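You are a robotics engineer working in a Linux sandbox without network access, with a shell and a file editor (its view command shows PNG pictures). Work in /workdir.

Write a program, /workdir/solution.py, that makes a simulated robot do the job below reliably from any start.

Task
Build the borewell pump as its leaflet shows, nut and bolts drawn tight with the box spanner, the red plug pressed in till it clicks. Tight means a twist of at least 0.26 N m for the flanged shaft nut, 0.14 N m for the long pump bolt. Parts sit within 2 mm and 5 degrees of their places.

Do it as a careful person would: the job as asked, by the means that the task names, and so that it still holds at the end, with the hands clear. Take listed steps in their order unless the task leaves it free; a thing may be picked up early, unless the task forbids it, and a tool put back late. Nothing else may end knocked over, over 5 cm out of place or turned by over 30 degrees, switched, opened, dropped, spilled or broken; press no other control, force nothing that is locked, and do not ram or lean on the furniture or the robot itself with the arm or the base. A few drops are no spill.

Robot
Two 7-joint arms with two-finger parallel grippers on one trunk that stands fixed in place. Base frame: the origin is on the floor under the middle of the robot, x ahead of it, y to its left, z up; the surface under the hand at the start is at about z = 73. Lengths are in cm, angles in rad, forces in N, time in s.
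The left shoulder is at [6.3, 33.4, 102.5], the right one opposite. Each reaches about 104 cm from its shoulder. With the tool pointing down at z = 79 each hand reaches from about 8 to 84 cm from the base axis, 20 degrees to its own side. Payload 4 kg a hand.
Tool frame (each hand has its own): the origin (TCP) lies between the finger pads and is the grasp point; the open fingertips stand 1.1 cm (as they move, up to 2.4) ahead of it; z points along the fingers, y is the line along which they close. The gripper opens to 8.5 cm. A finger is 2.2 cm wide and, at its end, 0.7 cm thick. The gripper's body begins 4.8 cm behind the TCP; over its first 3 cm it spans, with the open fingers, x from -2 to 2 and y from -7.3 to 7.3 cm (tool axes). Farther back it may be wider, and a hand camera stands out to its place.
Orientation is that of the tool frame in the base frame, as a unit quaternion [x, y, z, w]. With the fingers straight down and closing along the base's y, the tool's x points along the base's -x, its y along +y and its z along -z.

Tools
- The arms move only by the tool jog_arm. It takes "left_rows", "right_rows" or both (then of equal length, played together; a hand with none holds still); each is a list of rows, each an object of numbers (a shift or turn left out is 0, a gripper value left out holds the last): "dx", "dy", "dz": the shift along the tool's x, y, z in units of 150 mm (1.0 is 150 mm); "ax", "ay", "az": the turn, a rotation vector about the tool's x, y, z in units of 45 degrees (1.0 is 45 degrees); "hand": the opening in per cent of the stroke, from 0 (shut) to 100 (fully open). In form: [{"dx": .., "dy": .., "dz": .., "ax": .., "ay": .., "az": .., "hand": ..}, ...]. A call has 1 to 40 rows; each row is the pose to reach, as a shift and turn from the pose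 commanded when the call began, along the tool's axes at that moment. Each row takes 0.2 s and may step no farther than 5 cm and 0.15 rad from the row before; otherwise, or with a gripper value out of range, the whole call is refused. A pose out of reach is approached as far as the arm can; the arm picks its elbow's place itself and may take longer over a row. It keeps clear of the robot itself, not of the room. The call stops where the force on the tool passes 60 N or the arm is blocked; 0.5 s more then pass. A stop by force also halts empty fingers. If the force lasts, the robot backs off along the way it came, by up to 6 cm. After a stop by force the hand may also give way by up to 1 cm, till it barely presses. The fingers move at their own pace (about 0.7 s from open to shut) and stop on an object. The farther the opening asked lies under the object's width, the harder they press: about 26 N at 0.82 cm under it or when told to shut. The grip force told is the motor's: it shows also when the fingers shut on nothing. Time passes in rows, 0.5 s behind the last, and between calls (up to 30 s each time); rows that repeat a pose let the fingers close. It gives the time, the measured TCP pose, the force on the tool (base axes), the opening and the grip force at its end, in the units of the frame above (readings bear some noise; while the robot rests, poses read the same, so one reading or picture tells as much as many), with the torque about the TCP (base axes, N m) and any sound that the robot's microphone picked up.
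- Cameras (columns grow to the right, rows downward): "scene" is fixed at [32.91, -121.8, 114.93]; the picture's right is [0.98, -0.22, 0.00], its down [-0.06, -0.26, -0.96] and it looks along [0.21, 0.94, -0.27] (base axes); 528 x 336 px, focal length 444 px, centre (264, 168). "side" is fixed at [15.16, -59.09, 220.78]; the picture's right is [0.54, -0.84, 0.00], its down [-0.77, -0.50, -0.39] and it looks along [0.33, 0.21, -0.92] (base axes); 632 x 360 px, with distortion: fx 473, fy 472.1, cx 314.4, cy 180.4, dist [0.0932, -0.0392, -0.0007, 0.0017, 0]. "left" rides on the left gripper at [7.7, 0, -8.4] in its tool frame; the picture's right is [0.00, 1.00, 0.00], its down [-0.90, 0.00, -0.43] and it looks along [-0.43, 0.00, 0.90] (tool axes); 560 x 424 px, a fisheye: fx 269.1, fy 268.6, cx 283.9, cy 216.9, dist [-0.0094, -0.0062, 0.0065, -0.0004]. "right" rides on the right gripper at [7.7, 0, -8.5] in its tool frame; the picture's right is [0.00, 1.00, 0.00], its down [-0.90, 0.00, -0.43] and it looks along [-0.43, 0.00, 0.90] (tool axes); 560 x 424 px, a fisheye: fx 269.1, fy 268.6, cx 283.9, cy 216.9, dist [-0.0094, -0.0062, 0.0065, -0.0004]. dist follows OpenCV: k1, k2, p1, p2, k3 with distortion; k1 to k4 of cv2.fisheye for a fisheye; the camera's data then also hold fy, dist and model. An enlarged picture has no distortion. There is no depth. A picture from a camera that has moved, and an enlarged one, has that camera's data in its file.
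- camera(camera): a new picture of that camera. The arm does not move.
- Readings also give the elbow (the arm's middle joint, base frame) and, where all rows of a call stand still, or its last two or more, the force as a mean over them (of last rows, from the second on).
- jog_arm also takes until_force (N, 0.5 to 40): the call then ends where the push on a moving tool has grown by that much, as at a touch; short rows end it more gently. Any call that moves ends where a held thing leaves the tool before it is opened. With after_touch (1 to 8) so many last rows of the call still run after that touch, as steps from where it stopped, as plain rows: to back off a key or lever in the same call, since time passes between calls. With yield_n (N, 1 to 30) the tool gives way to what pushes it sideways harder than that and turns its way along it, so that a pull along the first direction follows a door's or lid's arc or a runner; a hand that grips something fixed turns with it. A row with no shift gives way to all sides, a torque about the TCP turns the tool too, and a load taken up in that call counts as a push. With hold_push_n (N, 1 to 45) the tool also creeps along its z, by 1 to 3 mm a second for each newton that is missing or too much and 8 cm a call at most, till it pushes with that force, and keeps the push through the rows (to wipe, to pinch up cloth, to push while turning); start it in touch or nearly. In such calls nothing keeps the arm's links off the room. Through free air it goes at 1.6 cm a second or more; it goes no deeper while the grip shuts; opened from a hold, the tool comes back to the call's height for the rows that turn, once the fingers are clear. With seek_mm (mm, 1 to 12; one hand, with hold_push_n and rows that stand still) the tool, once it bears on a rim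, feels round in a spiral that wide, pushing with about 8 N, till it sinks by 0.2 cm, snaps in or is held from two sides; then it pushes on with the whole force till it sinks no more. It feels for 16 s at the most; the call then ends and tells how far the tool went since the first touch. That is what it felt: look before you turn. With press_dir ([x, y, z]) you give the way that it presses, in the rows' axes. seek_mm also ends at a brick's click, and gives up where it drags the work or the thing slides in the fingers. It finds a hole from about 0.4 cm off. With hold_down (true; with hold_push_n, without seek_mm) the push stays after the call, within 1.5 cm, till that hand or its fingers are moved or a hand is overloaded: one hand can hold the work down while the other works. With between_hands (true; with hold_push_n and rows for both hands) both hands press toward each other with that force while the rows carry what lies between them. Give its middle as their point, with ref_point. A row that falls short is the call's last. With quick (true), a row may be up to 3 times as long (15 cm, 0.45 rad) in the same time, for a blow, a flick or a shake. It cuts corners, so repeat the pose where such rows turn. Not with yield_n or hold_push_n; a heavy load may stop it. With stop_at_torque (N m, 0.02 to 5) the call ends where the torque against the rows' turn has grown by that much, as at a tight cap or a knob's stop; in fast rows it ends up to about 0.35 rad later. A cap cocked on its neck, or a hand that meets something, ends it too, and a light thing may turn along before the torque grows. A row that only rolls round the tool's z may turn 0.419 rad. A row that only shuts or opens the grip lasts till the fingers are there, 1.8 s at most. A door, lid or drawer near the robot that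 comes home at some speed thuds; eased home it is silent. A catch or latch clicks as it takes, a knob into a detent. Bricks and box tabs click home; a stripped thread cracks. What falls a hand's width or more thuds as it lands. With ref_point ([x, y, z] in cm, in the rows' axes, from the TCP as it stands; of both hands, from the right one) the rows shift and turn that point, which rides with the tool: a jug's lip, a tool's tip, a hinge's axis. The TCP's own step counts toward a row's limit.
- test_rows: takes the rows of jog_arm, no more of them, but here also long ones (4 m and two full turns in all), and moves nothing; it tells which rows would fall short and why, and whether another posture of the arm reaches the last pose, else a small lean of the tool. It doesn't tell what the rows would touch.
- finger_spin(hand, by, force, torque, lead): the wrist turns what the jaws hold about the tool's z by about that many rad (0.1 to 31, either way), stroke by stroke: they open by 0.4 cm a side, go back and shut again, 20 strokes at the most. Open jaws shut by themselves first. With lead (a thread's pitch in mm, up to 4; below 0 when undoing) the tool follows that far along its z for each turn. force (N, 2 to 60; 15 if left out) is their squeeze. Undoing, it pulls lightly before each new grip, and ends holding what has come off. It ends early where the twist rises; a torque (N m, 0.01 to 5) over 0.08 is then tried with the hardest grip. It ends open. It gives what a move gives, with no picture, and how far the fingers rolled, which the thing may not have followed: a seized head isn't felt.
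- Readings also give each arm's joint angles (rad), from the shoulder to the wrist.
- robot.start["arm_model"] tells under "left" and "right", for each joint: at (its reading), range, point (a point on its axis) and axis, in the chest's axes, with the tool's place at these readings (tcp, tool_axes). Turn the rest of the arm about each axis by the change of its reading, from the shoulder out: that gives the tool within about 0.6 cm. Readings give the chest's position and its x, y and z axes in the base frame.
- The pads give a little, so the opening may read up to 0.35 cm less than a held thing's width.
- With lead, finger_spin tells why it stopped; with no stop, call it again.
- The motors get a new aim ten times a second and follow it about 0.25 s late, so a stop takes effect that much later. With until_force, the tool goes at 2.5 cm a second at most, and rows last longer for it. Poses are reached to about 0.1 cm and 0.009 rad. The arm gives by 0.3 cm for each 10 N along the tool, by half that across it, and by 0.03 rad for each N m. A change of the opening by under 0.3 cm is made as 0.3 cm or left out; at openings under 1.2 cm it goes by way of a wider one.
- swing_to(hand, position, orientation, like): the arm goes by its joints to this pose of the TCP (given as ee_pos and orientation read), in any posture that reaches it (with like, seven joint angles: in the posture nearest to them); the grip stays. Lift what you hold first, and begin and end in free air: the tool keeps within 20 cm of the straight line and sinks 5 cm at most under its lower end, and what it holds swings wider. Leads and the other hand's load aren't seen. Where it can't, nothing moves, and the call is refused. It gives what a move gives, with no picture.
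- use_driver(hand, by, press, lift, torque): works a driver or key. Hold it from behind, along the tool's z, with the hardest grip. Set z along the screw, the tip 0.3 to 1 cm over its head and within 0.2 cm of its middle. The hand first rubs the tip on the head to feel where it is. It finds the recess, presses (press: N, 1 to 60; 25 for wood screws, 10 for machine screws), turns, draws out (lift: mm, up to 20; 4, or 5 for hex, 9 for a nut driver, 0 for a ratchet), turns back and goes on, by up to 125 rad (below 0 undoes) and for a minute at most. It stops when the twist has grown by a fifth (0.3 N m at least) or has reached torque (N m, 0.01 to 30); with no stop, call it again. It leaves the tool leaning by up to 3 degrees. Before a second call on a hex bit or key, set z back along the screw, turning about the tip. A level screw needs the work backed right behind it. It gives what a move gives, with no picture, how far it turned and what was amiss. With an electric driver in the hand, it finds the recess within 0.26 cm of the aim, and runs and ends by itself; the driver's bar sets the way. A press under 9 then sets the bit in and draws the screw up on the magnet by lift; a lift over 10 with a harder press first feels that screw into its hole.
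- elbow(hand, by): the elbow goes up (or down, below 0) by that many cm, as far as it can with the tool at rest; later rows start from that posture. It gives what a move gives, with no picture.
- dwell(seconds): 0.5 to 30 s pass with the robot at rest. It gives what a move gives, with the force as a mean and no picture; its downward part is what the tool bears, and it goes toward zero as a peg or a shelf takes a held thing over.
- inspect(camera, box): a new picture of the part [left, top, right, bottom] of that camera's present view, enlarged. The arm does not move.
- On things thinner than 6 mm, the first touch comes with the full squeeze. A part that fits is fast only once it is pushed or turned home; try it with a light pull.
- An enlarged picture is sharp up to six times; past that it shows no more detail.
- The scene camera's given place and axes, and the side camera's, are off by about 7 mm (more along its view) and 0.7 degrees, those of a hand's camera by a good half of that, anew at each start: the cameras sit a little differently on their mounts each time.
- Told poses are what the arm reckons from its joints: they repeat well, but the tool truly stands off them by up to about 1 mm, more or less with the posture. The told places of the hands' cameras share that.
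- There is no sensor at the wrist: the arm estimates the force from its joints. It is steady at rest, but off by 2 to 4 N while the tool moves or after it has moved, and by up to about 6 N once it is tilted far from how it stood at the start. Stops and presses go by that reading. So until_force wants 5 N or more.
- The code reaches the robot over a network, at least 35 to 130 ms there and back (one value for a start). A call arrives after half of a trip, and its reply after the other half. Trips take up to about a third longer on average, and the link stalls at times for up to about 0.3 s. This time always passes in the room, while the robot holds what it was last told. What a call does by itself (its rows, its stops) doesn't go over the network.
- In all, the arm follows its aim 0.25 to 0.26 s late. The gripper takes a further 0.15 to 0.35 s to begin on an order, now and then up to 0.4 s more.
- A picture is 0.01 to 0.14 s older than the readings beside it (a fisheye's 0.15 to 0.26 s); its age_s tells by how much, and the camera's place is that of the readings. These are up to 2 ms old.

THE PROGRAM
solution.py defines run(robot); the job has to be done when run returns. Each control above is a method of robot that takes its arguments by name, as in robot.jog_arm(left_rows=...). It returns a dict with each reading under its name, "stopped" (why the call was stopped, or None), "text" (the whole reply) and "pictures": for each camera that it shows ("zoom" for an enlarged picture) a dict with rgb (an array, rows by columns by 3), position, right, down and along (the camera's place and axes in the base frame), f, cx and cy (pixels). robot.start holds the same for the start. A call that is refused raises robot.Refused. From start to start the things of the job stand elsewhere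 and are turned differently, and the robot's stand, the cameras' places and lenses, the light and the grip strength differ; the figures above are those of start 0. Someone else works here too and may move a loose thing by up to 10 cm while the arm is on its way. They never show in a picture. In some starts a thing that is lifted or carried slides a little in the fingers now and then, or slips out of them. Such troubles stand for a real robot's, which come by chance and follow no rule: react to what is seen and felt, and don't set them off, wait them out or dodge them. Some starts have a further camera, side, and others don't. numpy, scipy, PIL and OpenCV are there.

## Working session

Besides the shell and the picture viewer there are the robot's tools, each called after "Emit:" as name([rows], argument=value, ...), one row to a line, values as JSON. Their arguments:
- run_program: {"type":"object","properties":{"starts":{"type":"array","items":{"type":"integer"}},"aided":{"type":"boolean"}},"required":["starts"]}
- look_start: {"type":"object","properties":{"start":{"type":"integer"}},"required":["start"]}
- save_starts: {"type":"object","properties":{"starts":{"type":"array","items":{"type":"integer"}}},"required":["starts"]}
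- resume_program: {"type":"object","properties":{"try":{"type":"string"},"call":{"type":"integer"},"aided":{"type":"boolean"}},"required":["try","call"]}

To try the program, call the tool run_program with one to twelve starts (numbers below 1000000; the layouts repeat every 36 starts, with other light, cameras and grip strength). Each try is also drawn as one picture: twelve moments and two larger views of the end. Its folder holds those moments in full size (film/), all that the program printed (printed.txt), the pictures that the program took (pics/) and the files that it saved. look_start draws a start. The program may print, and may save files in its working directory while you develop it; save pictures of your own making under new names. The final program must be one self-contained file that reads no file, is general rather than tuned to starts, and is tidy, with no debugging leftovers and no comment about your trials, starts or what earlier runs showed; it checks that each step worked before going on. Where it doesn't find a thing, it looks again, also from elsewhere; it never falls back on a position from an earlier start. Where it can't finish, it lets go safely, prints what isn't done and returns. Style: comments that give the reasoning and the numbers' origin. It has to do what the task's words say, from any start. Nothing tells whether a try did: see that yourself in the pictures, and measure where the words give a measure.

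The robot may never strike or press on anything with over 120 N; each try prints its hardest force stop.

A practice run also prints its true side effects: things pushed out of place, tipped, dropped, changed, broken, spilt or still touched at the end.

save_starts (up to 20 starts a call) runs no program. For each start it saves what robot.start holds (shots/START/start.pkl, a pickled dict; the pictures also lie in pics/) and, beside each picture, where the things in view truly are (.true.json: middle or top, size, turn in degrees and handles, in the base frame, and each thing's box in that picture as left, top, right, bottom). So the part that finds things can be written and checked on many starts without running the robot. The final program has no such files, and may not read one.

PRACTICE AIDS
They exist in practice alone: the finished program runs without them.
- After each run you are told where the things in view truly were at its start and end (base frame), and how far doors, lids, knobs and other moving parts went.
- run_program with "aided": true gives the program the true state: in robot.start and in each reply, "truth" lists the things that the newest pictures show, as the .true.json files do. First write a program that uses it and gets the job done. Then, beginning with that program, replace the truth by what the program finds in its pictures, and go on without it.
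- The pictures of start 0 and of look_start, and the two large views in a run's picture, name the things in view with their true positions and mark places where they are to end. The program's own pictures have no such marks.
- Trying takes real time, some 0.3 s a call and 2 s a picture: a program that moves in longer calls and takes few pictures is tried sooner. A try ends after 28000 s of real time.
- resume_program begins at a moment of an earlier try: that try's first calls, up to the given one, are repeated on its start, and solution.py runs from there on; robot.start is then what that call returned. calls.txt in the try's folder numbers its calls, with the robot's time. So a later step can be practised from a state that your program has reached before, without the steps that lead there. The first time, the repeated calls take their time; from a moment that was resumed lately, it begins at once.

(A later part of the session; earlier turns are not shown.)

View /workdir/v/a.png

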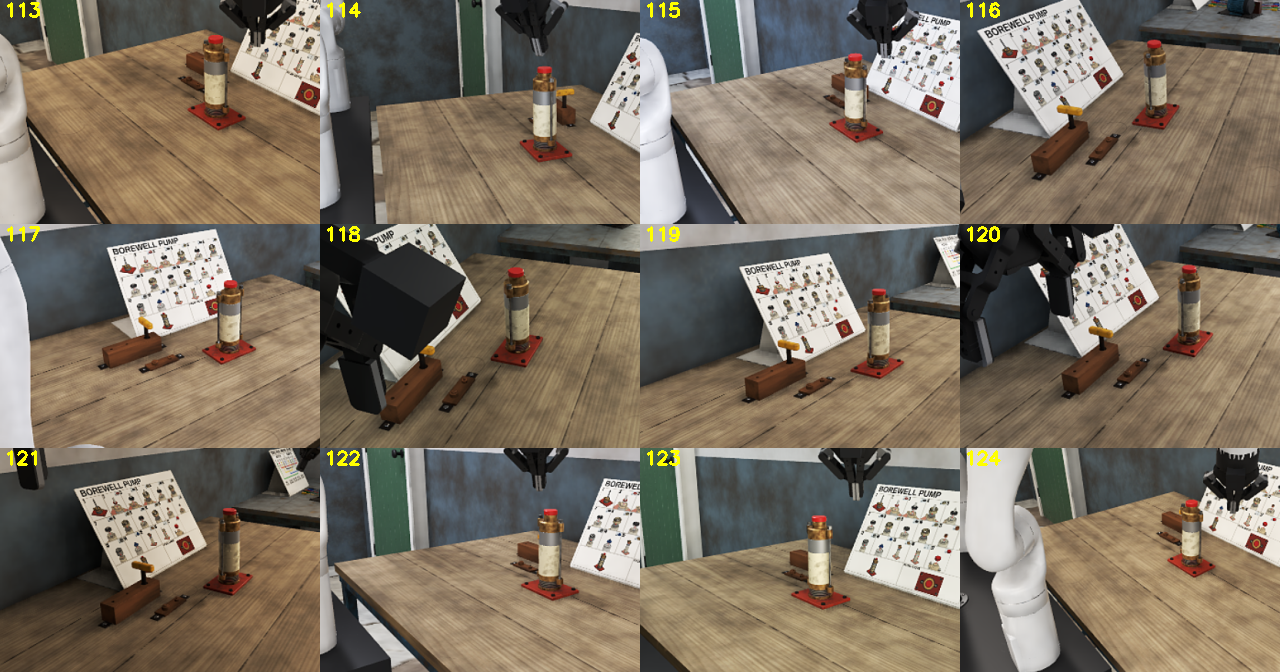

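```bash
cd /workdir; cat fin.sh; ./fin.sh; cat src/a_head.py src/c_shapes.py src/e_calib.py
```

```text
#!/bin/bash
cd /workdir; cat src/*.py | grep -v '# DBG$' > solution.py; python3 -c "import ast;ast.parse(open('solution.py').read())" && wc -l solution.py
2242 solution.py
"""Builds the borewell pump of the leaflet.

The right hand's camera does all the seeing. A round of pictures finds the things by their colours.
Each part is then measured from close by, taken, and measured again in the fingers, in one picture
with the place that it goes to; it is lowered by feel, and checked where it sits. Nut and bolts are
run down with the fingers and drawn tight with the box spanner. The left arm only brings out parts
that the right one cannot get at. Lengths are in cm, angles in rad unless a comment says degrees.
"""
import contextlib
import itertools
import math

import cv2
import numpy as np
from scipy.ndimage import map_coordinates
from scipy.optimize import least_squares
from scipy.spatial.transform import Rotation

UP = np.array([0.0, 0.0, 1.0])
DEG = math.pi / 180


class Trouble(Exception):
    """A step cannot be done; the text says why."""


class Slipped(Trouble):
    """What the fingers held has left them."""


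class Blocked(Trouble):
    """The arm cannot get to a pose; another one may do."""


# ---------------------------------------------------------------- poses

def spin(vector):
    return Rotation.from_rotvec(vector).as_matrix()


def about_z(angle):
    return spin(UP * angle)


def wrap(angle, period=2 * math.pi):
    return (angle + period / 2) % period - period / 2


def unit(v):
    return v / (np.linalg.norm(v, axis=-1, keepdims=True) + 1e-12)


def level(heading):
    return np.array([math.cos(heading), math.sin(heading), 0.0])


def swing_onto(a, b):
    """The least turn that takes the unit vector a to b."""
    axis = np.cross(a, b)
    if np.linalg.norm(axis) < 1e-9:
        axis = np.cross(a, [0.6, 0.8, 0.0])
    return spin(unit(axis) * math.atan2(np.linalg.norm(np.cross(a, b)), a @ b))


class Pose:
    """A place p and axes R (columns). a @ b chains poses; a(points) maps points out of a."""

    def __init__(self, p, R=None):
        self.p = np.array(p, float)
        self.R = np.eye(3) if R is None else np.array(R, float)

    def __matmul__(self, other):
        return Pose(self.p + self.R @ other.p, self.R @ other.R)

    def __call__(self, points):
        return np.asarray(points, float) @ self.R.T + self.p

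    def inv(self):
        return Pose(-self.R.T @ self.p, self.R.T)

    def moved(self, shift):
        return Pose(self.p + shift, self.R)

    def nudged(self, by):
        """Shifted by by[:3] and turned on the spot by the rotation vector by[3:]."""
        return Pose(self.p + by[:3], spin(by[3:]) @ self.R)

    def beyond(self, other):
        """The shift and turn that nudge the other pose onto this one."""
        return np.r_[self.p - other.p, Rotation.from_matrix(self.R @ other.R.T).as_rotvec()]

    def turned(self, R, pivot):
        return Pose(pivot + R @ (self.p - pivot), R @ self.R)

    @property
    def yaw(self):
        return math.atan2(self.R[1, 0], self.R[0, 0])

    @property
    def tilt(self):
        return math.acos(np.clip(self.R[2, 2], -1, 1))


def hand_axes(heading, lean):
    """Tool axes with the camera's side toward `heading` and the fingers leaning that way."""
    out = level(heading)
    x = out * math.cos(lean) + UP * math.sin(lean)
    z = out * math.sin(lean) - UP * math.cos(lean)
    return np.column_stack([x, np.cross(z, x), z])


def fingertip(opening):
    """How far the fingertips stand ahead of the TCP: they swing on links 5.7 cm long, from
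    1.1 cm when open to 2.4 cm when shut."""
    return math.sqrt(5.715 ** 2 - (min(opening, 8.5) / 2 - 0.56) ** 2) - 3.26


# ---------------------------------------------------------------- the things
# Outlines are (radius, height) in cm from each thing's own underside, measured on the parts.

SOCKET = [(2.4, 0.48), (2.68, 0.48), (2.77, 0), (2.9, 0)]
LUG = 4.0  # The bolts stand this far from the pump's axis.
SHANK = 15.8  # A bolt's length under its flange.
STUD = 14.69  # The height of the shaft's threaded end.


def spigot(z):
    """The rim of a casing part whose shoulder is at z; the next part's socket goes over it."""
    return [(2.9, z), (2.645, z), (2.645, z + 0.33), (2.524, z + 0.45), (2.4, z + 0.45)]


def base_shape():
    shape = Shape(0.2).block((-4.59, -6.6, 0), (4.59, 6.6, 0.55))
    for corner in ((3.5, 5.5), (-3.5, 5.5), (-3.5, -5.5), (3.5, -5.5)):
        shape.hexagon(1.04, 1.0, corner)
    shape.turned([(0, 0.55), (2.9, 0.55, 0)] + spigot(4.5) + [(2.4, 4.2, 0), (0, 4.2)])
    for y in (-LUG, LUG):
        shape.turned([(0.31, 2.7, 0), (0.895, 2.7), (0.895, 4.1), (0.67, 4.1), (0.31, 3.75)], (0, y))
    shape.solid([(0, 3.9), (0.55, 3.9), (0.55, 13.3), (0.28, 13.7), (0.28, 14.6), (0.17, STUD), (0, STUD)])
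    for corner in hex_corners(1.11, 5.0):
        shape.line(corner, corner + 8 * UP, unit(corner * [1, 1, 0]))
    shape.gap = 0.06
    return shape.hexagon(1.11, 13.3).ring(0.2, STUD)


HEAD_LUG = [(0.325, 0.5), (0.745, 0.5), (0.745, 2.6), (0.477, 2.6), (0.325, 2.44)]


def head_shape():
    shape = Shape().turned(SOCKET + [(2.9, 2.35), (2.65, 2.6), (1.64, 2.6), (1.64, 4.2), (1.4, 4.2),
                                     (1.3, 4.09), (1.3, 2.24), (2.4, 2.24, 0)])
    for y in (-LUG, LUG):
        shape.turned(HEAD_LUG, (0, y))
    return shape


def tube_shape():
    return Shape(0.1).turned([(0.5, 0, 0), (0.835, 0), (0.835, 2.2), (0.59, 2.2), (0.59, 7.8, 0), (0.5, 7.8, 0)])


def nut_shape():
    shape = Shape(0.06).turned([(0.31, 0.08), (0.39, 0), (0.95, 0), (0.95, 0.11), (0.875, 0.23), (0.5, 0.23, 0),
                                (0.5, 0.6, 0), (0.5, 1.0, 0), (0.31, 1.0)])
    for corner in hex_corners(1.0, 0.23):
        shape.line(corner, corner + 0.77 * UP, unit(corner * [1, 1, 0]))
    return shape.hexagon(1.0, 1.0)


def bolt_shape():
    shape = Shape(0.06).turned([(0, 0), (0.28, 0, 0), (0.28, SHANK, 0), (0.64, SHANK), (0.64, SHANK + 0.08, 0),
                                (0.5, SHANK + 0.13, 0), (0.45, 16.55, 0), (0, 16.55)])
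    for corner in hex_corners(1.0, SHANK + 0.25):
        shape.line(corner, corner + 0.5 * UP, unit(corner * [1, 1, 0]))
    shape.hexagon(1.0, 16.55).hexagon(0.91, 16.6)
    shape.gap = 0.02  # Both ends of the bright thread get much weight, or one may be taken for the other.
    shape.ring(0.3, 0.06, out=(1, 0)).ring(0.3, 1.8, out=(1, 0))
    shape.gap = 0.25
    return shape


def rack_shape():
    shape = Shape(0.25).block((-2.2, -8, 0), (2.2, 8, 4.4))
    for y, r in ((-4.6, 0.93), (1.7, 0.38), (6.2, 0.38)):
        shape.ring(r, 4.41, (0, y), (-1, 1))
    return shape


def leaflet_shape():
    """The leaflet's board: its foot runs along y, and it leans back toward x at 60 degrees."""
    shape = Shape(1.0)
    left, right, up = np.array([-1.5, 21.3, 0.05]), np.array([-1.5, -21.3, 0.05]), np.array([15, 0, 26])
    return shape.line(left, right, UP).line(left, left + up, UP).line(right, right + up, UP)


def outline(bulk, grown=0.0):
    """Points round a bulk's foot, counter-clockwise."""
    a = (np.arange(32) + 0.5) * math.pi / 16
    out = np.c_[np.cos(a), np.sin(a), 0 * a]
    return np.sign(out) * [bulk[0], bulk[1], 0] + out * (bulk[2] + grown)


def outside(points, bulk):
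    """How far points lie outside of a bulk as seen from above, in its own frame."""
    beyond = np.abs(points[..., :2]) - bulk[:2]
    return np.linalg.norm(np.maximum(beyond, 0), axis=-1) + np.minimum(beyond.max(-1), 0) - bulk[2]


class Thing:
    """One thing on the table. `loose` ones are still to be fitted, and others may move them;
    `perched` ones stand in the rack or on a peg; `begun` ones have been handled already."""
    begun, misses = False, 0

    def __init__(self, kind, pose, loose=False, perched=False):
        self.kind, self.pose, self.loose, self.perched = kind, pose, loose, perched

    @property
    def middle(self):
        return self.pose([0, 0, self.kind.height / 2])

    @property
    def tipped(self):
        return self.pose.tilt > 35 * DEG

    @property
    def hull(self):
        """Points round its bulk, at heights no more than 2 cm apart."""
        foot = outline(self.kind.bulk)
        return self.pose(np.vstack(np.linspace(foot, foot + self.kind.height * UP, int(self.kind.height / 2) + 2)))

    @property
    def blocks(self):
        return [(self.pose @ Pose([*at, 0]), bulk) for at, bulk in self.kind.blocks]


class Kind:
    """One sort of thing.
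    bulk: the room that it takes, a box of half sizes x and y grown by a radius, and its height.
    colour: log(red / green), log(blue / green) and log(green), each less the table's; taken so,
    they stay the same in any light. `face` is the height at which most of that colour shows.
    period: the turn in degrees after which it looks the same (0 if it is round).
    grip: the width across which the fingers take it, and the height that their tips keep.
    rests: the tilts in degrees at which it can come to rest after a fall.
    waists: heights and widths across which it can be taken when it lies so.
    more: further bulks that rise from it, each with its place."""

    def __init__(self, name, shape, bulk, colour, face, period=0, grip=(0, 0), rests=(), waists=(), more=()):
        self.name, self.shape, self.bulk, self.colour, self.face = name, shape, bulk, colour, face
        self.period, self.radius, self.height = period * DEG, bulk[2], bulk[3]
        self.width, self.floor = grip
        self.rests, self.waists = rests, waists
        self.blocks = [((0, 0), bulk), *more]
        self.points = np.vstack([shape.pts, *shape.lumps])

    def turnings(self, pose, most):
        """The pose turned about its axis by up to `most` degrees either way, in steps of some
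        1 mm at its corners: a fit draws edges in from no farther."""
        step = 2 if self.bulk[1] else 10
        count = int(most / step) if self.period else 0
        return [pose @ Pose([0, 0, 0], about_z(k * step * DEG)) for k in range(-count, count + 1)]

    def resting(self, place, R):
        """Its pose when it rests, turned by R, with its middle over a place."""
        return Pose(place - np.r_[R[:2, 2] * self.height / 2, (self.points @ R[2]).min()], R)


BROWN, STEEL = (0.24, -0.08, -0.55), (-0.13, 0.2, 0.0)
BASE = Kind('base', base_shape(), (4.6, 6.6, 0, 0.55), (0.51, 0.04, -0.75), 0.55, 180,
            more=[((0, 0), (0, LUG, 0.9, 4.1)), ((0, 0), (0, 0, 2.9, 4.95)), ((0, 0), (0, 0, 0.64, STUD))])
# Rack and tray are screwed down by a bracket at each end; the tray has pegs for the washer and the nut.
RACK = Kind('rack', rack_shape(), (2.2, 8, 0, 4.4), BROWN, 3.5, 180, more=[((0, 0), (1.1, 10, 0, 0.3))])
TRAY = Kind('tray', Shape(0.25).block((-1.57, -4.5, 0), (1.57, 4.5, 0.6)), (1.57, 4.5, 0, 0.55), BROWN, 0.6, 180,
            more=[((0, 0), (1.1, 6.5, 0, 0.3)), ((0, 2.5), (0, 0, 0.9, 1.5)), ((0, -2.5), (0, 0, 0.5, 1.2))])
SCREW = Kind('screw', Shape(), (0, 0, 0.5, 0.65), STEEL, 0.65)
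LEAFLET = Kind('leaflet', leaflet_shape(), (1.5, 21.3, 0, 2.6), (-0.14, 0.17, 0.5), 2.6, 90,
               more=[((8 + z * 0.29, 0), (10 - z * 0.29, 21.3, 0, z + 2)) for z in range(0, 26, 2)])
# In the hand the spanner is measured by its tube alone: its rounded handle would spoil the fit.
TUBE = tube_shape().screen((-3.3, -0.9, 7.7), (3.3, 0.9, 9.6))
HOLSTER = Shape(0.06).ring(0.93, 4.0, out=(-1, 1))  # The mouth of the hole that it stands in.
SPANNER = Kind('spanner', tube_shape().lump((0, 0, 8.7), (3.2, 0.775, 0.89), 0.35),
               (3.2, 0.8, 0, 9.6), (0.08, -0.68, 0.2), 8.9, 180, (1.6, 6.8), [90.4],
               [(5.4, 1.18), (4.2, 1.18), (0.9, 1.67)])
WASHER = Kind('washer', Shape().turned([(0.69, 0), (1.5, 0), (1.5, 0.4), (0.756, 0.4, 0), (0.69, 0.32)]),
              (0, 0, 1.5, 0.4), (0.62, 0, -0.45), 0.4, 0, (3.0, -0.6), [90], [(0.2, 3.0)])
IMPELLER = Kind('impeller',
                Shape().turned([(0.6, 0, 0), (1.3, 0), (1.3, 0.5), (2.25, 0.5), (2.25, 1.2), (0.9, 1.2),
                                (0.9, 2.0), (0.6, 2.0, 0)]).hexagon(1.16, 2.0, out=(-1, 1)),
                (0, 0, 2.25, 2.0), (-0.14, 0.22, -0.85), 1.0, 60, (4.5, 0.12), [90, 180], [(0.85, 4.5)])
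BOWL = Kind('bowl', Shape().turned(SOCKET + spigot(2.0)).turned([(1, 1.49), (2.11, 1.49), (2.11, 1.6), (1, 1.6)]),
            (0, 0, 2.9, 2.45), (-0.09, 0.055, 0.28), 1.5, 0, (5.8, 0.25), [90, 180], [(1.0, 5.8)])
SLEEVE = Kind('sleeve', Shape().turned([(0.72, 0), (0.945, 0), (0.945, 1.2), (0.748, 1.2), (0.668, 1.1)]),
              (0, 0, 0.945, 1.2), BROWN, 0.7, 0, (1.89, 0.12), [90], [(0.6, 1.89)])
NUT = Kind('nut', nut_shape(), (0, 0, 0.95, 1.0), STEEL, 0.3, 60, (1.0, 0.33), [116, 180], [(0.06, 1.9)])
VALVE = Kind('valve body', Shape().turned(SOCKET + spigot(3.4) + [(2.4, 3.3, 0), (1.48, 3.3), (1.35, 3.17),
                                                                  (1.35, 2.8), (2.4, 2.8, 0)]),
             (0, 0, 2.9, 3.85), STEEL, 2.4, 0, (5.8, 0.9), [90, 180], [(1.7, 5.8)])
POPPET = Kind('poppet',
              Shape().turned([(0, 0), (1.135, 0), (1.29, 0.15), (1.29, 0.6), (1.9, 0.6), (1.9, 0.8), (1.805, 0.8),
                              (1.805, 0.94), (1.65, 1.1), (0.64, 1.1), (0.64, 2.48), (0.54, 2.6), (0, 2.6)]),
              (0, 0, 1.9, 2.6), (-0.54, 0.69, -0.57), 1.0, 0, (1.28, 1.25), [127, 180], [(0.7, 3.8)])
HEAD = Kind('head', head_shape(), (0, 1.85, 2.9, 4.2), (0.12, -0.2, -0.35), 1.8, 180, (3.28, 2.75),
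            [90, 124, 180], [(1.2, 5.8), (3.9, 3.28)])
EYE = Shape(0.04).turned(HEAD_LUG)
PLUG = Kind('plug', Shape().turned([(0, 0), (1.25, 0), (1.25, 0.65), (1.8, 0.65), (1.8, 1.6), (1.65, 1.75), (0, 1.75)]),
            (0, 0, 1.8, 1.75), (0.88, 0.16, -0.55), 1.3, 0, (3.6, 0.25), [50, 90, 180], [(1.1, 3.6)])
BOLT = Kind('bolt', bolt_shape(), (0, 0, 0.64, 16.6), STEEL, 16.6, 60, (1.28, SHANK - 0.75), [88.7],
            [(z, 0.56) for z in (13.7, 10, 6.5)])
BOLT_HOLES = [Pose([0, y, 0.4]) for y in (1.7, 6.2)]  # Where the bolts stand in the rack.
BOLT_HOLE = Shape(0.03).ring(0.38, 4.0, out=(-1, 1))
BORED = (IMPELLER, BOWL, SLEEVE, VALVE, HEAD)  # These have a bore that takes a bolt's tip.
# The long things as sticks: both ends, the radius, and weights for log red, green and blue that
# make its colour come out about 1 over that of the wood.
BRIGHT, BLACK, YELLOW = (-2.3, -1.2, 3.5), (-1.2, -1.4, 1.8), (0.2, 1.25, -1.45)
LONG = {BOLT: [((0, 0, 0), (0, 0, SHANK), 0.28, BRIGHT), ((0, 0, SHANK), (0, 0, 16.6), 0.56, BRIGHT)],
        SPANNER: [((0, 0, 0), (0, 0, 2.2), 0.83, BLACK), ((0, 0, 2.2), (0, 0, 7.8), 0.59, BLACK),
                  ((-3.1, 0, 8.7), (3.1, 0, 8.7), 0.95, YELLOW)]}


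def calibrate(hand, base):
    """Finds how the hand's camera truly sits, from views of the base with the hand turned and
    leaned in several ways: only the true mount makes them all agree. Gives the base's pose."""
    views = []
    for turn, lean in ((60, 25), (90, 0), (30, 48), (0, 25), (-35, 25), (-60, 48), (-70, 25), (-90, 0), (0, 0)):
        tool = hand.facing(base.p + 5 * UP, 27, turn * DEG, lean * DEG)
        if hand.bend(tool) is not None:
            hand.travel(tool)
            views.append(hand.look(base.p + 5 * UP, 8.5))
    for span, loose in ((2.6, 0.6), (0.4, 0.3)):
        fits = []
        for view in views:
            view.cam = view.told @ hand.fix
            guesses = [base.moved(k * loose * unit(view.cam.p - base.p)) for k in range(-3, 4)]
            fit = locate(view, BASE.shape, guesses, span, leeway(loose, 1.0), 3)
            if fit.score > 0.4:
                # The told pose of the tool is itself off by some 0.5 mm and 0.07 degrees.
                noise = fit.cov + leeway(0.05, 0.07) ** 2
                fits.append((view.told, view.cam.inv() @ fit.pose, np.linalg.inv(np.linalg.cholesky(noise))))
        if len(fits) < 4:
            raise Trouble('the base does not show clearly enough to set the camera by')

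        def unpack(x):
            return Pose(x[:3], spin(x[3:6])), Pose(base.p + x[6:9], about_z(base.yaw + x[9]))

        def misfit(x):
            fix, pose = unpack(x)
            prior = x[:6] / np.repeat([0.6, 0.6 * DEG], 3)  # How far the cameras are said to be off.
            return np.concatenate([prior] + [white @ (told @ fix @ seen).beyond(pose) for told, seen, white in fits])

        hand.fix, base = unpack(least_squares(misfit, np.zeros(10), loss='soft_l1', f_scale=2).x)
    return base
```

Emit:
run_program(starts=[26,27,28,29,30,31,32,33,34,35])

```text
start 26: the program ran to its end; ended at 1998 s after 787 calls; force stops 0; side effects: none; picture: runs/076_start26/film.png
truly, at the start (base frame, cm): fibre thrust washer middle [63.7, -3.8, 74.7], turned -90.0 degrees; black stage impeller middle [69.5, -23.2, 74.0], turned -133.0 degrees; cream diffuser bowl middle [41.8, -64.2, 74.2], turned -61.0 degrees; black stage impeller middle [46.1, -14.4, 74.0], turned 153.0 degrees; cream diffuser bowl middle [44.7, -52.5, 74.2], turned -1.0 degrees; black stage impeller middle [59.6, 11.8, 74.0], turned -60.0 degrees; cream diffuser bowl middle [35.3, -25.7, 74.2], turned -165.0 degrees; black stage impeller middle [77.6, -0.5, 74.0], turned -29.0 degrees; cream diffuser bowl middle [53.8, -52.4, 74.2], turned 4.0 degrees; bronze shaft sleeve middle [77.6, 9.6, 73.6], turned 69.0 degrees; grey valve body middle [42.0, -43.1, 74.9], turned -45.0 degrees; blue valve poppet middle [44.2, -1.5, 74.3], turned -175.0 degrees; brass discharge head middle [63.6, -44.9, 75.1], turned -179.0 degrees; flanged shaft nut middle [63.7, -8.5, 74.7], turned -90.0 degrees; long pump bolt middle [71.8, 4.5, 81.7], turned -90.0 degrees; long pump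 bolt middle [72.2, 0.4, 81.7], turned -90.0 degrees
truly, at the end (base frame, cm): fibre thrust washer middle [57.5, -25.0, 77.4], turned -80.0 degrees; black stage impeller middle [57.5, -25.0, 80.6], turned -152.0 degrees; cream diffuser bowl middle [57.5, -25.0, 82.8], turned -11.0 degrees; black stage impeller middle [57.5, -25.0, 78.6], turned 150.0 degrees; cream diffuser bowl middle [57.5, -25.0, 80.8], turned 34.0 degrees; black stage impeller middle [57.5, -25.0, 82.6], turned -91.0 degrees; cream diffuser bowl middle [57.5, -25.0, 78.8], turned 180.0 degrees; black stage impeller middle [57.5, -25.0, 84.6], turned -155.0 degrees; cream diffuser bowl middle [57.5, -25.0, 84.8], turned 34.0 degrees; bronze shaft sleeve middle [57.5, -24.9, 86.2], turned -17.0 degrees; grey valve body middle [57.5, -25.0, 87.5], turned -19.0 degrees; blue valve poppet middle [57.6, -25.0, 89.6], turned 156.0 degrees; brass discharge head middle [57.5, -25.0, 91.1], turned -90.0 degrees; flanged shaft nut middle [57.5, -25.0, 87.3], turned -76.0 degrees; long pump bolt middle [57.5, -29.0, 84.2], turned -104.0 degrees; long pump bolt middle [57.5, -21.0, 84.2], turned 95.0 degrees
The pump is built.

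start 27: the program ran to its end; ended at 2148 s after 779 calls; force stops 0; side effects: none; picture: runs/076_start27/film.png
truly, at the start (base frame, cm): fibre thrust washer middle [63.7, -3.8, 74.7], turned -90.0 degrees; black stage impeller middle [66.7, -35.3, 74.0], turned -55.0 degrees; cream diffuser bowl middle [70.6, -20.9, 74.2], turned -78.0 degrees; black stage impeller middle [44.3, -11.6, 74.0], turned -70.0 degrees; cream diffuser bowl middle [60.7, -46.5, 74.2], turned -174.0 degrees; black stage impeller middle [65.1, 6.3, 74.0], turned -93.0 degrees; cream diffuser bowl middle [50.7, -36.7, 74.2], turned -52.0 degrees; black stage impeller middle [55.3, -9.0, 74.0], turned -101.0 degrees; cream diffuser bowl middle [45.3, -58.2, 74.2], turned 51.0 degrees; bronze shaft sleeve middle [32.0, 0.3, 73.6], turned -100.0 degrees; grey valve body middle [44.9, -27.2, 74.9], turned -2.0 degrees; blue valve poppet middle [78.6, 7.5, 74.3], turned -63.0 degrees; brass discharge head middle [63.6, -61.7, 75.1], turned -137.0 degrees; flanged shaft nut middle [63.7, -8.5, 74.7], turned -90.0 degrees; long pump bolt middle [71.8, 4.5, 81.7], turned -90.0 degrees; long pump bolt middle [72.2, 0.4, 81.7], turned -90.0 degrees
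truly, at the end (base frame, cm): fibre thrust washer middle [57.5, -25.0, 77.4], turned -69.0 degrees; black stage impeller middle [57.5, -25.0, 82.6], turned -32.0 degrees; cream diffuser bowl middle [57.5, -25.0, 84.8], turned -71.0 degrees; black stage impeller middle [57.5, -25.0, 78.6], turned -89.0 degrees; cream diffuser bowl middle [57.5, -25.0, 82.8], turned -152.0 degrees; black stage impeller middle [57.5, -25.0, 84.6], turned -33.0 degrees; cream diffuser bowl middle [57.5, -25.0, 78.8], turned -36.0 degrees; black stage impeller middle [57.5, -25.0, 80.6], turned -91.0 degrees; cream diffuser bowl middle [57.5, -25.0, 80.8], turned 93.0 degrees; bronze shaft sleeve middle [57.6, -25.0, 86.2], turned -150.0 degrees; grey valve body middle [57.5, -25.0, 87.5], turned 1.0 degrees; blue valve poppet middle [57.4, -25.0, 89.6], turned -132.0 degrees; brass discharge head middle [57.5, -25.0, 91.1], turned -90.0 degrees; flanged shaft nut middle [57.5, -25.0, 87.3], turned -97.0 degrees; long pump bolt middle [57.5, -29.0, 84.2], turned 177.0 degrees; long pump bolt middle [57.5, -21.0, 84.2], turned -179.0 degrees
The pump is built.

start 28: the program ran to its end; ended at 1670 s after 640 calls; force stops 0; side effects: none; picture: runs/076_start28/film.png
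truly, at the start (base frame, cm): fibre thrust washer middle [63.8, -8.8, 74.7], turned -92.0 degrees; black stage impeller middle [55.8, -16.1, 74.0], turned 110.0 degrees; cream diffuser bowl middle [46.7, -69.6, 74.2], turned -70.0 degrees; black stage impeller middle [43.5, -25.0, 74.0], turned -95.0 degrees; cream diffuser bowl middle [52.8, -48.8, 74.2], turned -93.0 degrees; black stage impeller middle [70.8, -46.0, 74.0], turned 0.0 degrees; cream diffuser bowl middle [71.2, -19.3, 74.3], turned -118.0 degrees; black stage impeller middle [49.6, -5.9, 74.0], turned -63.0 degrees; cream diffuser bowl middle [60.5, -58.6, 74.2], turned -179.0 degrees; bronze shaft sleeve middle [66.7, -26.2, 73.6], turned 175.0 degrees; grey valve body middle [49.7, -60.2, 74.9], turned -120.0 degrees; blue valve poppet middle [54.7, 11.3, 74.3], turned -124.0 degrees; brass discharge head middle [69.5, -34.1, 75.1], turned -162.0 degrees; flanged shaft nut middle [63.7, -13.5, 74.7], turned -90.0 degrees; long pump bolt middle [71.8, -0.5, 81.7], turned -90.0 degrees; long pump bolt middle [72.2, -4.6, 81.7], turned -90.0 degrees
truly, at the end (base frame, cm): fibre thrust washer middle [57.5, -30.0, 77.4], turned -90.0 degrees; black stage impeller middle [57.5, -30.0, 82.6], turned 90.0 degrees; cream diffuser bowl middle [57.5, -29.9, 80.8], turned -25.0 degrees; black stage impeller middle [57.5, -30.0, 78.6], turned -91.0 degrees; cream diffuser bowl middle [57.5, -29.9, 78.8], turned -73.0 degrees; black stage impeller middle [57.5, -30.0, 84.6], turned 29.0 degrees; cream diffuser bowl middle [57.5, -29.9, 84.8], turned -127.0 degrees; black stage impeller middle [57.5, -30.0, 80.6], turned -92.0 degrees; cream diffuser bowl middle [57.5, -29.9, 82.8], turned -148.0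 degrees; bronze shaft sleeve middle [57.5, -30.0, 86.2], turned 127.0 degrees; grey valve body middle [57.4, -30.0, 87.5], turned -85.0 degrees; blue valve poppet middle [57.4, -29.9, 89.6], turned -163.0 degrees; brass discharge head middle [57.5, -30.0, 91.1], turned 90.0 degrees; flanged shaft nut middle [57.5, -30.0, 87.3], turned -130.0 degrees; long pump bolt middle [57.5, -34.0, 84.2], turned 179.0 degrees; long pump bolt middle [57.5, -26.0, 84.2], turned 173.0 degrees
The pump is built.

start 29: the program ran to its end; ended at 2356 s after 923 calls; force stops 0; side effects: bw spanner is still touched; picture: runs/076_start29/film.png
truly, at the start (base frame, cm): fibre thrust washer middle [63.7, -3.8, 74.7], turned -90.0 degrees; black stage impeller middle [33.8, -32.4, 74.0], turned -145.0 degrees; cream diffuser bowl middle [39.8, -19.3, 74.2], turned -14.0 degrees; black stage impeller middle [71.5, -15.9, 74.0], turned 149.0 degrees; cream diffuser bowl middle [59.3, -64.9, 74.2], turned 70.0 degrees; black stage impeller middle [62.5, 10.5, 74.0], turned -158.0 degrees; cream diffuser bowl middle [48.3, -30.5, 74.2], turned 30.0 degrees; black stage impeller middle [39.9, -3.7, 74.0], turned -54.0 degrees; cream diffuser bowl middle [37.4, -65.5, 74.2], turned -23.0 degrees; bronze shaft sleeve middle [51.4, 16.0, 73.6], turned 117.0 degrees; grey valve body middle [69.0, -26.4, 74.9], turned -14.0 degrees; blue valve poppet middle [32.0, -16.7, 74.3], turned 121.0 degrees; brass discharge head middle [61.9, -49.3, 75.1], turned -69.0 degrees; flanged shaft nut middle [63.7, -8.5, 74.7], turned -90.0 degrees; long pump bolt middle [71.8, 4.5, 81.7], turned -90.0 degrees; long pump bolt middle [72.2, 0.4, 81.7], turned -90.0 degrees
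truly, at the end (base frame, cm): fibre thrust washer middle [57.5, -25.0, 77.4], turned -80.0 degrees; black stage impeller middle [57.5, -25.0, 78.6], turned -150.0 degrees; cream diffuser bowl middle [57.5, -25.0, 78.8], turned -59.0 degrees; black stage impeller middle [57.5, -25.0, 82.6], turned 149.0 degrees; cream diffuser bowl middle [57.5, -25.0, 84.8], turned 111.0 degrees; black stage impeller middle [57.5, -25.0, 84.6], turned -91.0 degrees; cream diffuser bowl middle [57.5, -25.0, 80.8], turned 76.0 degrees; black stage impeller middle [57.5, -25.0, 80.6], turned -90.0 degrees; cream diffuser bowl middle [57.5, -25.0, 82.8], turned 32.0 degrees; bronze shaft sleeve middle [57.6, -24.9, 86.2], turned 97.0 degrees; grey valve body middle [57.5, -25.0, 87.5], turned -18.0 degrees; blue valve poppet middle [57.5, -25.0, 89.6], turned 101.0 degrees; brass discharge head middle [57.5, -25.0, 91.1], turned -90.0 degrees; flanged shaft nut middle [57.5, -25.0, 87.3], turned -105.0 degrees; long pump bolt middle [57.5, -29.0, 84.2], turned -37.0 degrees; long pump bolt middle [57.5, -21.0, 84.2], turned -155.0 degrees
Stopped: the spanner does not show in the fingers. Not done: tighten the first bolt, tighten the second bolt, spanner back after the bolts, plug, press the plug.
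While the hand was being taken clear: the spanner does not show in the fingers.
While the hand was being taken clear: the spanner does not show in the fingers.

start 30: the program ran to its end; ended at 1660 s after 639 calls; force stops 0; side effects: none; picture: runs/076_start30/film.png
truly, at the start (base frame, cm): fibre thrust washer middle [63.7, -3.8, 74.7], turned -90.0 degrees; black stage impeller middle [34.0, -4.5, 74.0], turned -48.0 degrees; cream diffuser bowl middle [38.9, -13.3, 74.2], turned 15.0 degrees; black stage impeller middle [48.7, 0.6, 74.0], turned -44.0 degrees; cream diffuser bowl middle [51.0, -39.4, 74.2], turned 176.0 degrees; black stage impeller middle [47.2, -29.5, 74.0], turned 90.0 degrees; cream diffuser bowl middle [69.9, -43.0, 74.2], turned -120.0 degrees; black stage impeller middle [49.0, -11.3, 74.0], turned -66.0 degrees; cream diffuser bowl middle [67.1, -66.4, 74.2], turned -105.0 degrees; bronze shaft sleeve middle [57.8, 5.2, 73.6], turned 28.0 degrees; grey valve body middle [71.3, -26.7, 74.9], turned -7.0 degrees; blue valve poppet middle [64.0, 14.9, 74.3], turned 109.0 degrees; brass discharge head middle [55.0, -50.5, 75.1], turned 142.0 degrees; flanged shaft nut middle [63.7, -8.5, 74.7], turned -90.0 degrees; long pump bolt middle [71.8, 4.5, 81.7], turned -90.0 degrees; long pump bolt middle [72.2, 0.4, 81.7], turned -90.0 degrees
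truly, at the end (base frame, cm): fibre thrust washer middle [57.5, -25.0, 77.4], turned -80.0 degrees; black stage impeller middle [57.5, -25.0, 78.6], turned -89.0 degrees; cream diffuser bowl middle [57.5, -25.0, 78.8], turned -10.0 degrees; black stage impeller middle [57.5, -25.0, 84.6], turned -95.0 degrees; cream diffuser bowl middle [57.5, -25.0, 80.8], turned 171.0 degrees; black stage impeller middle [57.5, -25.0, 80.6], turned 88.0 degrees; cream diffuser bowl middle [57.5, -25.0, 82.8], turned -100.0 degrees; black stage impeller middle [57.5, -25.0, 82.6], turned -100.0 degrees; cream diffuser bowl middle [57.5, -25.0, 84.8], turned -69.0 degrees; bronze shaft sleeve middle [57.5, -25.0, 86.2], turned -8.0 degrees; grey valve body middle [57.5, -25.0, 87.5], turned 8.0 degrees; blue valve poppet middle [57.4, -25.0, 89.6], turned 88.0 degrees; brass discharge head middle [57.5, -25.0, 91.1], turned 90.0 degrees; flanged shaft nut middle [57.5, -25.0, 87.3], turned -130.0 degrees; long pump bolt middle [57.5, -29.0, 84.2], turned 172.0 degrees; long pump bolt middle [57.5, -21.0, 84.2], turned 149.0 degrees
The pump is built.

start 31: the program ran to its end; ended at 1709 s after 658 calls; force stops 0; side effects: none; picture: runs/076_start31/film.png
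truly, at the start (base frame, cm): fibre thrust washer middle [63.7, -3.8, 74.7], turned -90.0 degrees; black stage impeller middle [43.9, 3.4, 74.0], turned 44.0 degrees; cream diffuser bowl middle [51.7, -6.3, 74.2], turned -14.0 degrees; black stage impeller middle [36.7, -8.1, 74.0], turned -71.0 degrees; cream diffuser bowl middle [44.6, -31.6, 74.2], turned -144.0 degrees; black stage impeller middle [70.1, 17.2, 74.0], turned -56.0 degrees; cream diffuser bowl middle [70.9, -19.1, 74.2], turned 71.0 degrees; black stage impeller middle [60.2, 6.1, 74.0], turned -10.0 degrees; cream diffuser bowl middle [63.0, -46.4, 74.2], turned -25.0 degrees; bronze shaft sleeve middle [58.1, -10.1, 73.6], turned 156.0 degrees; grey valve body middle [67.9, -34.9, 74.9], turned 85.0 degrees; blue valve poppet middle [46.1, -21.1, 74.3], turned -151.0 degrees; brass discharge head middle [68.6, -63.3, 75.1], turned -173.0 degrees; flanged shaft nut middle [63.7, -8.5, 74.7], turned -90.0 degrees; long pump bolt middle [71.8, 4.5, 81.7], turned -90.0 degrees; long pump bolt middle [72.2, 0.4, 81.7], turned -90.0 degrees
truly, at the end (base frame, cm): fibre thrust washer middle [57.5, -25.0, 77.4], turned -78.0 degrees; black stage impeller middle [57.5, -25.0, 80.6], turned 30.0 degrees; cream diffuser bowl middle [57.6, -25.0, 80.8], turned -54.0 degrees; black stage impeller middle [57.5, -25.0, 78.6], turned -89.0 degrees; cream diffuser bowl middle [57.5, -25.0, 78.8], turned -139.0 degrees; black stage impeller middle [57.5, -25.0, 84.6], turned -33.0 degrees; cream diffuser bowl middle [57.5, -24.9, 84.8], turned 86.0 degrees; black stage impeller middle [57.5, -25.0, 82.6], turned -31.0 degrees; cream diffuser bowl middle [57.6, -25.0, 82.8], turned -4.0 degrees; bronze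 shaft sleeve middle [57.5, -25.0, 86.2], turned 166.0 degrees; grey valve body middle [57.5, -24.9, 87.5], turned 75.0 degrees; blue valve poppet middle [57.5, -24.9, 89.6], turned -161.0 degrees; brass discharge head middle [57.5, -25.0, 91.1], turned -90.0 degrees; flanged shaft nut middle [57.5, -25.0, 87.3], turned -120.0 degrees; long pump bolt middle [57.5, -29.0, 84.2], turned -174.0 degrees; long pump bolt middle [57.5, -21.0, 84.2], turned 161.0 degrees
The pump is built.

start 32: the program ran to its end; ended at 1748 s after 664 calls; force stops 0; side effects: none; picture: runs/076_start32/film.png
truly, at the start (base frame, cm): fibre thrust washer middle [63.7, -3.8, 74.7], turned -90.0 degrees; black stage impeller middle [37.7, -21.8, 74.0], turned 96.0 degrees; cream diffuser bowl middle [54.2, -37.2, 74.2], turned -84.0 degrees; black stage impeller middle [50.2, 7.8, 74.0], turned -100.0 degrees; cream diffuser bowl middle [72.4, -34.5, 74.2], turned -2.0 degrees; black stage impeller middle [68.2, -26.2, 74.0], turned 87.0 degrees; cream diffuser bowl middle [59.5, -65.7, 74.2], turned -71.0 degrees; black stage impeller middle [51.2, -2.2, 74.0], turned 66.0 degrees; cream diffuser bowl middle [47.9, -51.0, 74.2], turned 58.0 degrees; bronze shaft sleeve middle [63.6, 8.6, 73.6], turned 83.0 degrees; grey valve body middle [73.2, -43.1, 74.9], turned -151.0 degrees; blue valve poppet middle [86.4, 3.1, 74.3], turned -77.0 degrees; brass discharge head middle [74.5, -61.0, 75.1], turned 84.0 degrees; flanged shaft nut middle [63.7, -8.5, 74.7], turned -90.0 degrees; long pump bolt middle [71.8, 4.5, 81.7], turned -90.0 degrees; long pump bolt middle [72.2, 0.4, 81.7], turned -90.0 degrees
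truly, at the end (base frame, cm): fibre thrust washer middle [57.5, -25.0, 77.4], turned -79.0 degrees; black stage impeller middle [57.5, -25.0, 78.6], turned 89.0 degrees; cream diffuser bowl middle [57.5, -25.0, 80.8], turned -69.0 degrees; black stage impeller middle [57.5, -25.0, 82.6], turned -154.0 degrees; cream diffuser bowl middle [57.5, -25.0, 84.8], turned 7.0 degrees; black stage impeller middle [57.5, -25.0, 84.6], turned 85.0 degrees; cream diffuser bowl middle [57.4, -25.0, 82.8], turned -31.0 degrees; black stage impeller middle [57.5, -25.0, 80.6], turned 27.0 degrees; cream diffuser bowl middle [57.5, -25.0, 78.8], turned 87.0 degrees; bronze shaft sleeve middle [57.5, -25.0, 86.2], turned 77.0 degrees; grey valve body middle [57.4, -25.0, 87.5], turned -106.0 degrees; blue valve poppet middle [57.4, -25.0, 89.6], turned -176.0 degrees; brass discharge head middle [57.5, -25.0, 91.1], turned 90.0 degrees; flanged shaft nut middle [57.5, -25.0, 87.3], turned -118.0 degrees; long pump bolt middle [57.5, -29.0, 84.2], turned -148.0 degrees; long pump bolt middle [57.5, -21.0, 84.2], turned 149.0 degrees
The pump is built.

start 33: the program ran to its end; ended at 1735 s after 636 calls; force stops 0; side effects: none; picture: runs/076_start33/film.png
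truly, at the start (base frame, cm): fibre thrust washer middle [63.7, -3.8, 74.7], turned -90.0 degrees; black stage impeller middle [51.6, 8.6, 74.0], turned -76.0 degrees; cream diffuser bowl middle [29.5, -28.5, 74.2], turned 4.0 degrees; black stage impeller middle [68.1, -25.3, 74.0], turned 89.0 degrees; cream diffuser bowl middle [43.8, -30.4, 74.2], turned -105.0 degrees; black stage impeller middle [40.3, 4.4, 74.0], turned -175.0 degrees; cream diffuser bowl middle [62.7, -37.2, 74.2], turned 55.0 degrees; black stage impeller middle [63.7, 13.0, 74.0], turned -125.0 degrees; cream diffuser bowl middle [72.1, -34.7, 74.2], turned -16.0 degrees; bronze shaft sleeve middle [65.4, -19.4, 73.6], turned 159.0 degrees; grey valve body middle [49.4, -40.8, 74.9], turned 43.0 degrees; blue valve poppet middle [51.4, 1.2, 74.3], turned 64.0 degrees; brass discharge head middle [60.1, -65.0, 75.1], turned 161.0 degrees; flanged shaft nut middle [63.7, -8.5, 74.7], turned -90.0 degrees; long pump bolt middle [71.8, 4.5, 81.7], turned -90.0 degrees; long pump bolt middle [72.2, 0.4, 81.7], turned -90.0 degrees
truly, at the end (base frame, cm): fibre thrust washer middle [57.5, -24.9, 77.4], turned -80.0 degrees; black stage impeller middle [57.5, -25.0, 80.6], turned -91.0 degrees; cream diffuser bowl middle [57.5, -25.0, 78.8], turned -31.0 degrees; black stage impeller middle [57.5, -25.0, 82.6], turned 88.0 degrees; cream diffuser bowl middle [57.5, -25.0, 80.8], turned -110.0 degrees; black stage impeller middle [57.5, -25.0, 78.6], turned 152.0 degrees; cream diffuser bowl middle [57.5, -25.0, 82.8], turned 59.0 degrees; black stage impeller middle [57.5, -25.0, 84.6], turned -153.0 degrees; cream diffuser bowl middle [57.5, -25.0, 84.8], turned 15.0 degrees; bronze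 shaft sleeve middle [57.5, -25.0, 86.2], turned 111.0 degrees; grey valve body middle [57.5, -25.0, 87.5], turned 64.0 degrees; blue valve poppet middle [57.4, -24.9, 89.6], turned 34.0 degrees; brass discharge head middle [57.5, -25.0, 91.1], turned -90.0 degrees; flanged shaft nut middle [57.5, -25.0, 87.3], turned -103.0 degrees; long pump bolt middle [57.5, -29.0, 84.2], turned -90.0 degrees; long pump bolt middle [57.5, -21.0, 84.2], turned -179.0 degrees
The pump is built.

start 34: the program ran to its end; ended at 1802 s after 693 calls; force stops 0; side effects: none; picture: runs/076_start34/film.png
truly, at the start (base frame, cm): fibre thrust washer middle [63.7, -3.8, 74.7], turned -90.0 degrees; black stage impeller middle [40.7, -21.4, 74.0], turned -155.0 degrees; cream diffuser bowl middle [47.7, -35.9, 74.2], turned 113.0 degrees; black stage impeller middle [52.3, -7.2, 74.0], turned 55.0 degrees; cream diffuser bowl middle [34.6, -47.2, 74.2], turned 32.0 degrees; black stage impeller middle [62.2, 15.3, 74.0], turned 155.0 degrees; cream diffuser bowl middle [42.7, -58.1, 74.2], turned 70.0 degrees; black stage impeller middle [35.7, -8.0, 74.0], turned -178.0 degrees; cream diffuser bowl middle [48.9, -23.4, 74.2], turned 83.0 degrees; bronze shaft sleeve middle [32.6, 2.6, 73.6], turned -157.0 degrees; grey valve body middle [53.6, -50.1, 74.9], turned -15.0 degrees; blue valve poppet middle [71.3, -18.0, 74.3], turned -136.0 degrees; brass discharge head middle [68.3, -55.7, 75.1], turned -97.0 degrees; flanged shaft nut middle [63.7, -8.5, 74.7], turned -90.0 degrees; long pump bolt middle [71.8, 4.5, 81.7], turned -90.0 degrees; long pump bolt middle [72.2, 0.4, 81.7], turned -90.0 degrees
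truly, at the end (base frame, cm): fibre thrust washer middle [57.5, -25.0, 77.4], turned -83.0 degrees; black stage impeller middle [57.5, -25.0, 78.6], turned -151.0 degrees; cream diffuser bowl middle [57.5, -25.0, 80.8], turned 122.0 degrees; black stage impeller middle [57.5, -25.0, 82.6], turned 31.0 degrees; cream diffuser bowl middle [57.5, -25.0, 78.8], turned 67.0 degrees; black stage impeller middle [57.5, -25.0, 84.6], turned 150.0 degrees; cream diffuser bowl middle [57.5, -25.0, 82.8], turned 115.0 degrees; black stage impeller middle [57.5, -25.0, 80.6], turned 148.0 degrees; cream diffuser bowl middle [57.5, -25.0, 84.8], turned 129.0 degrees; bronze shaft sleeve middle [57.5, -25.0, 86.2], turned 154.0 degrees; grey valve body middle [57.5, -25.0, 87.5], turned 15.0 degrees; blue valve poppet middle [57.5, -25.0, 89.6], turned -141.0 degrees; brass discharge head middle [57.5, -25.0, 91.1], turned -90.0 degrees; flanged shaft nut middle [57.5, -25.0, 87.3], turned -100.0 degrees; long pump bolt middle [57.5, -29.0, 84.2], turned -162.0 degrees; long pump bolt middle [57.5, -21.0, 84.2], turned 12.0 degrees
The pump is built.

start 35: the program ran to its end; ended at 1694 s after 645 calls; force stops 0; side effects: none; picture: runs/076_start35/film.png
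truly, at the start (base frame, cm): fibre thrust washer middle [63.7, -3.8, 74.7], turned -90.0 degrees; black stage impeller middle [72.8, -27.7, 74.0], turned -142.0 degrees; cream diffuser bowl middle [71.6, -39.4, 74.2], turned 65.0 degrees; black stage impeller middle [50.4, 10.4, 74.0], turned 109.0 degrees; cream diffuser bowl middle [41.2, -65.4, 74.2], turned 55.0 degrees; black stage impeller middle [49.3, -15.6, 74.0], turned 2.0 degrees; cream diffuser bowl middle [38.7, -26.4, 74.2], turned -150.0 degrees; black stage impeller middle [63.9, 11.2, 74.0], turned 150.0 degrees; cream diffuser bowl middle [60.0, -62.2, 74.2], turned -27.0 degrees; bronze shaft sleeve middle [65.7, 19.3, 73.6], turned -107.0 degrees; grey valve body middle [49.7, -41.7, 74.9], turned 14.0 degrees; blue valve poppet middle [49.5, -8.2, 74.3], turned 110.0 degrees; brass discharge head middle [62.8, -51.0, 75.1], turned 105.0 degrees; flanged shaft nut middle [63.7, -8.5, 74.7], turned -90.0 degrees; long pump bolt middle [71.8, 4.5, 81.7], turned -90.0 degrees; long pump bolt middle [72.2, 0.4, 81.7], turned -90.0 degrees
truly, at the end (base frame, cm): fibre thrust washer middle [57.5, -25.0, 77.4], turned -81.0 degrees; black stage impeller middle [57.5, -25.0, 82.6], turned -91.0 degrees; cream diffuser bowl middle [57.5, -25.0, 84.8], turned 100.0 degrees; black stage impeller middle [57.5, -25.0, 80.6], turned 90.0 degrees; cream diffuser bowl middle [57.5, -25.0, 80.8], turned 105.0 degrees; black stage impeller middle [57.5, -25.0, 78.6], turned -29.0 degrees; cream diffuser bowl middle [57.5, -25.0, 78.8], turned -153.0 degrees; black stage impeller middle [57.5, -25.0, 84.6], turned -153.0 degrees; cream diffuser bowl middle [57.5, -24.9, 82.8], turned 7.0 degrees;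 bronze shaft sleeve middle [57.5, -25.0, 86.2], turned -130.0 degrees; grey valve body middle [57.5, -25.0, 87.5], turned 35.0 degrees; blue valve poppet middle [57.5, -25.0, 89.6], turned 90.0 degrees; brass discharge head middle [57.5, -25.0, 91.1], turned 90.0 degrees; flanged shaft nut middle [57.5, -25.0, 87.3], turned -126.0 degrees; long pump bolt middle [57.5, -29.0, 84.2], turned 168.0 degrees; long pump bolt middle [57.5, -21.0, 84.2], turned 107.0 degrees
The pump is built.
```

```bash
cd /workdir; cp solution.py final_v1.py; ls runs/076_start29 runs/076_start29/film; ls runs/076_start29/pics | wc -l; ls runs/076_start29/pics | grep png | tail -60 | tr '\n' ' '; awk '{print $1,$2,$4}' runs/076_start29/calls.txt | sed -n '690,800p' | tr '\n' ';'
```

```text
runs/076_start29:
calls.txt
film
film.png
pics
printed.txt
solution.py

runs/076_start29/film:
00_0s.png
01_49s.png
02_104s.png
03_181s.png
04_293s.png
05_458s.png
06_722s.png
07_967s.png
08_1202s.png
09_1498s.png
10_1866s.png
11_2356s.png
352
678_zoom.png 680_zoom.png 684_zoom.png 686_zoom.png 703_zoom.png 705_zoom.png 728_zoom.png 730_zoom.png 751_zoom.png 759_zoom.png 767_zoom.png 771_zoom.png 779_zoom.png 787_zoom.png 791_zoom.png 799_zoom.png 806_zoom.png 811_zoom.png 819_zoom.png 821_zoom.png 829_zoom.png 832_zoom.png 851_zoom.png 859_zoom.png 861_zoom.png 869_zoom.png 871_zoom.png 879_zoom.png 882_zoom.png 894_zoom.png 902_zoom.png 904_zoom.png 908_zoom.png 910_zoom.png 914_zoom.png 916_zoom.png 920_zoom.png 922_zoom.png 926_zoom.png 928_zoom.png 932_zoom.png 934_zoom.png 938_zoom.png 940_zoom.png 944_zoom.png 946_zoom.png 950_zoom.png 952_zoom.png 956_zoom.png 958_zoom.png 962_zoom.png 964_zoom.png 968_zoom.png 970_zoom.png 974_zoom.png 976_zoom.png 980_zoom.png 982_zoom.png 986_zoom.png 988_zoom.png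 690 1644.0 jog_arm;691 1645.1 dwell;692 1645.3 inspect;693 1646.0 test_rows;694 1648.0 jog_arm;695 1651.0 jog_arm;696 1652.3 jog_arm;697 1652.5 test_rows;698 1656.9 jog_arm;699 1658.1 dwell;700 1658.2 inspect;701 1662.2 jog_arm;702 1664.9 jog_arm;703 1666.1 jog_arm;704 1666.4 test_rows;705 1669.5 jog_arm;706 1670.6 dwell;707 1670.8 inspect;708 1673.5 test_rows;709 1678.8 jog_arm;710 1679.9 dwell;711 1680.1 inspect;712 1680.8 test_rows;713 1682.5 jog_arm;714 1685.5 jog_arm;715 1687.0 jog_arm;716 1687.2 test_rows;717 1693.0 jog_arm;718 1694.2 dwell;719 1694.3 inspect;720 1696.0 jog_arm;721 1699.5 jog_arm;722 1701.6 jog_arm;723 1702.8 jog_arm;724 1703.0 test_rows;725 1705.9 jog_arm;726 1707.0 dwell;727 1707.2 inspect;728 1710.7 test_rows;729 1714.7 jog_arm;730 1715.8 dwell;731 1716.0 inspect;732 1719.0 test_rows;733 1720.6 jog_arm;734 1723.7 jog_arm;735 1725.1 jog_arm;736 1725.3 test_rows;737 1730.9 jog_arm;738 1732.1 dwell;739 1732.2 inspect;740 1738.0 jog_arm;741 1740.4 jog_arm;742 1741.7 jog_arm;743 1741.9 test_rows;744 1744.7 jog_arm;745 1745.9 dwell;746 1746.0 inspect;747 1751.6 test_rows;748 1757.8 jog_arm;749 1759.0 dwell;750 1759.1 inspect;751 1760.1 test_rows;752 1761.9 jog_arm;753 1765.0 jog_arm;754 1766.4 jog_arm;755 1766.6 test_rows;756 1773.0 jog_arm;757 1774.2 dwell;758 1774.3 inspect;759 1775.5 dwell;760 1775.6 inspect;761 1777.8 jog_arm;762 1786.5 jog_arm;763 1790.7 jog_arm;764 1792.5 jog_arm;765 1793.7 jog_arm;766 1796.1 jog_arm;767 1797.3 dwell;768 1797.5 inspect;769 1799.0 jog_arm;770 1800.1 dwell;771 1800.2 inspect;772 1802.9 jog_arm;773 1866.4 finger_spin;774 1867.3 jog_arm;775 1937.8 finger_spin;776 1938.6 jog_arm;777 1978.2 finger_spin;778 1978.6 test_rows;779 1984.5 jog_arm;780 1988.1 swing_to;781 1991.4 swing_to;782 1994.7 swing_to;783 1998.0 swing_to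;784 1998.2 test_rows;785 2007.3 jog_arm;786 2009.1 jog_arm;787 2010.2 dwell;788 2010.4 inspect;789 2011.3 test_rows;790 2013.1 jog_arm;791 2016.2 jog_arm;792 2017.6 jog_arm;793 2017.8 test_rows;794 2025.2 jog_arm;795 2026.4 dwell;796 2026.5 inspect;797 2027.7 dwell;798 2027.9 inspect;799 2030.2 jog_arm;800 2038.8 jog_arm;
```

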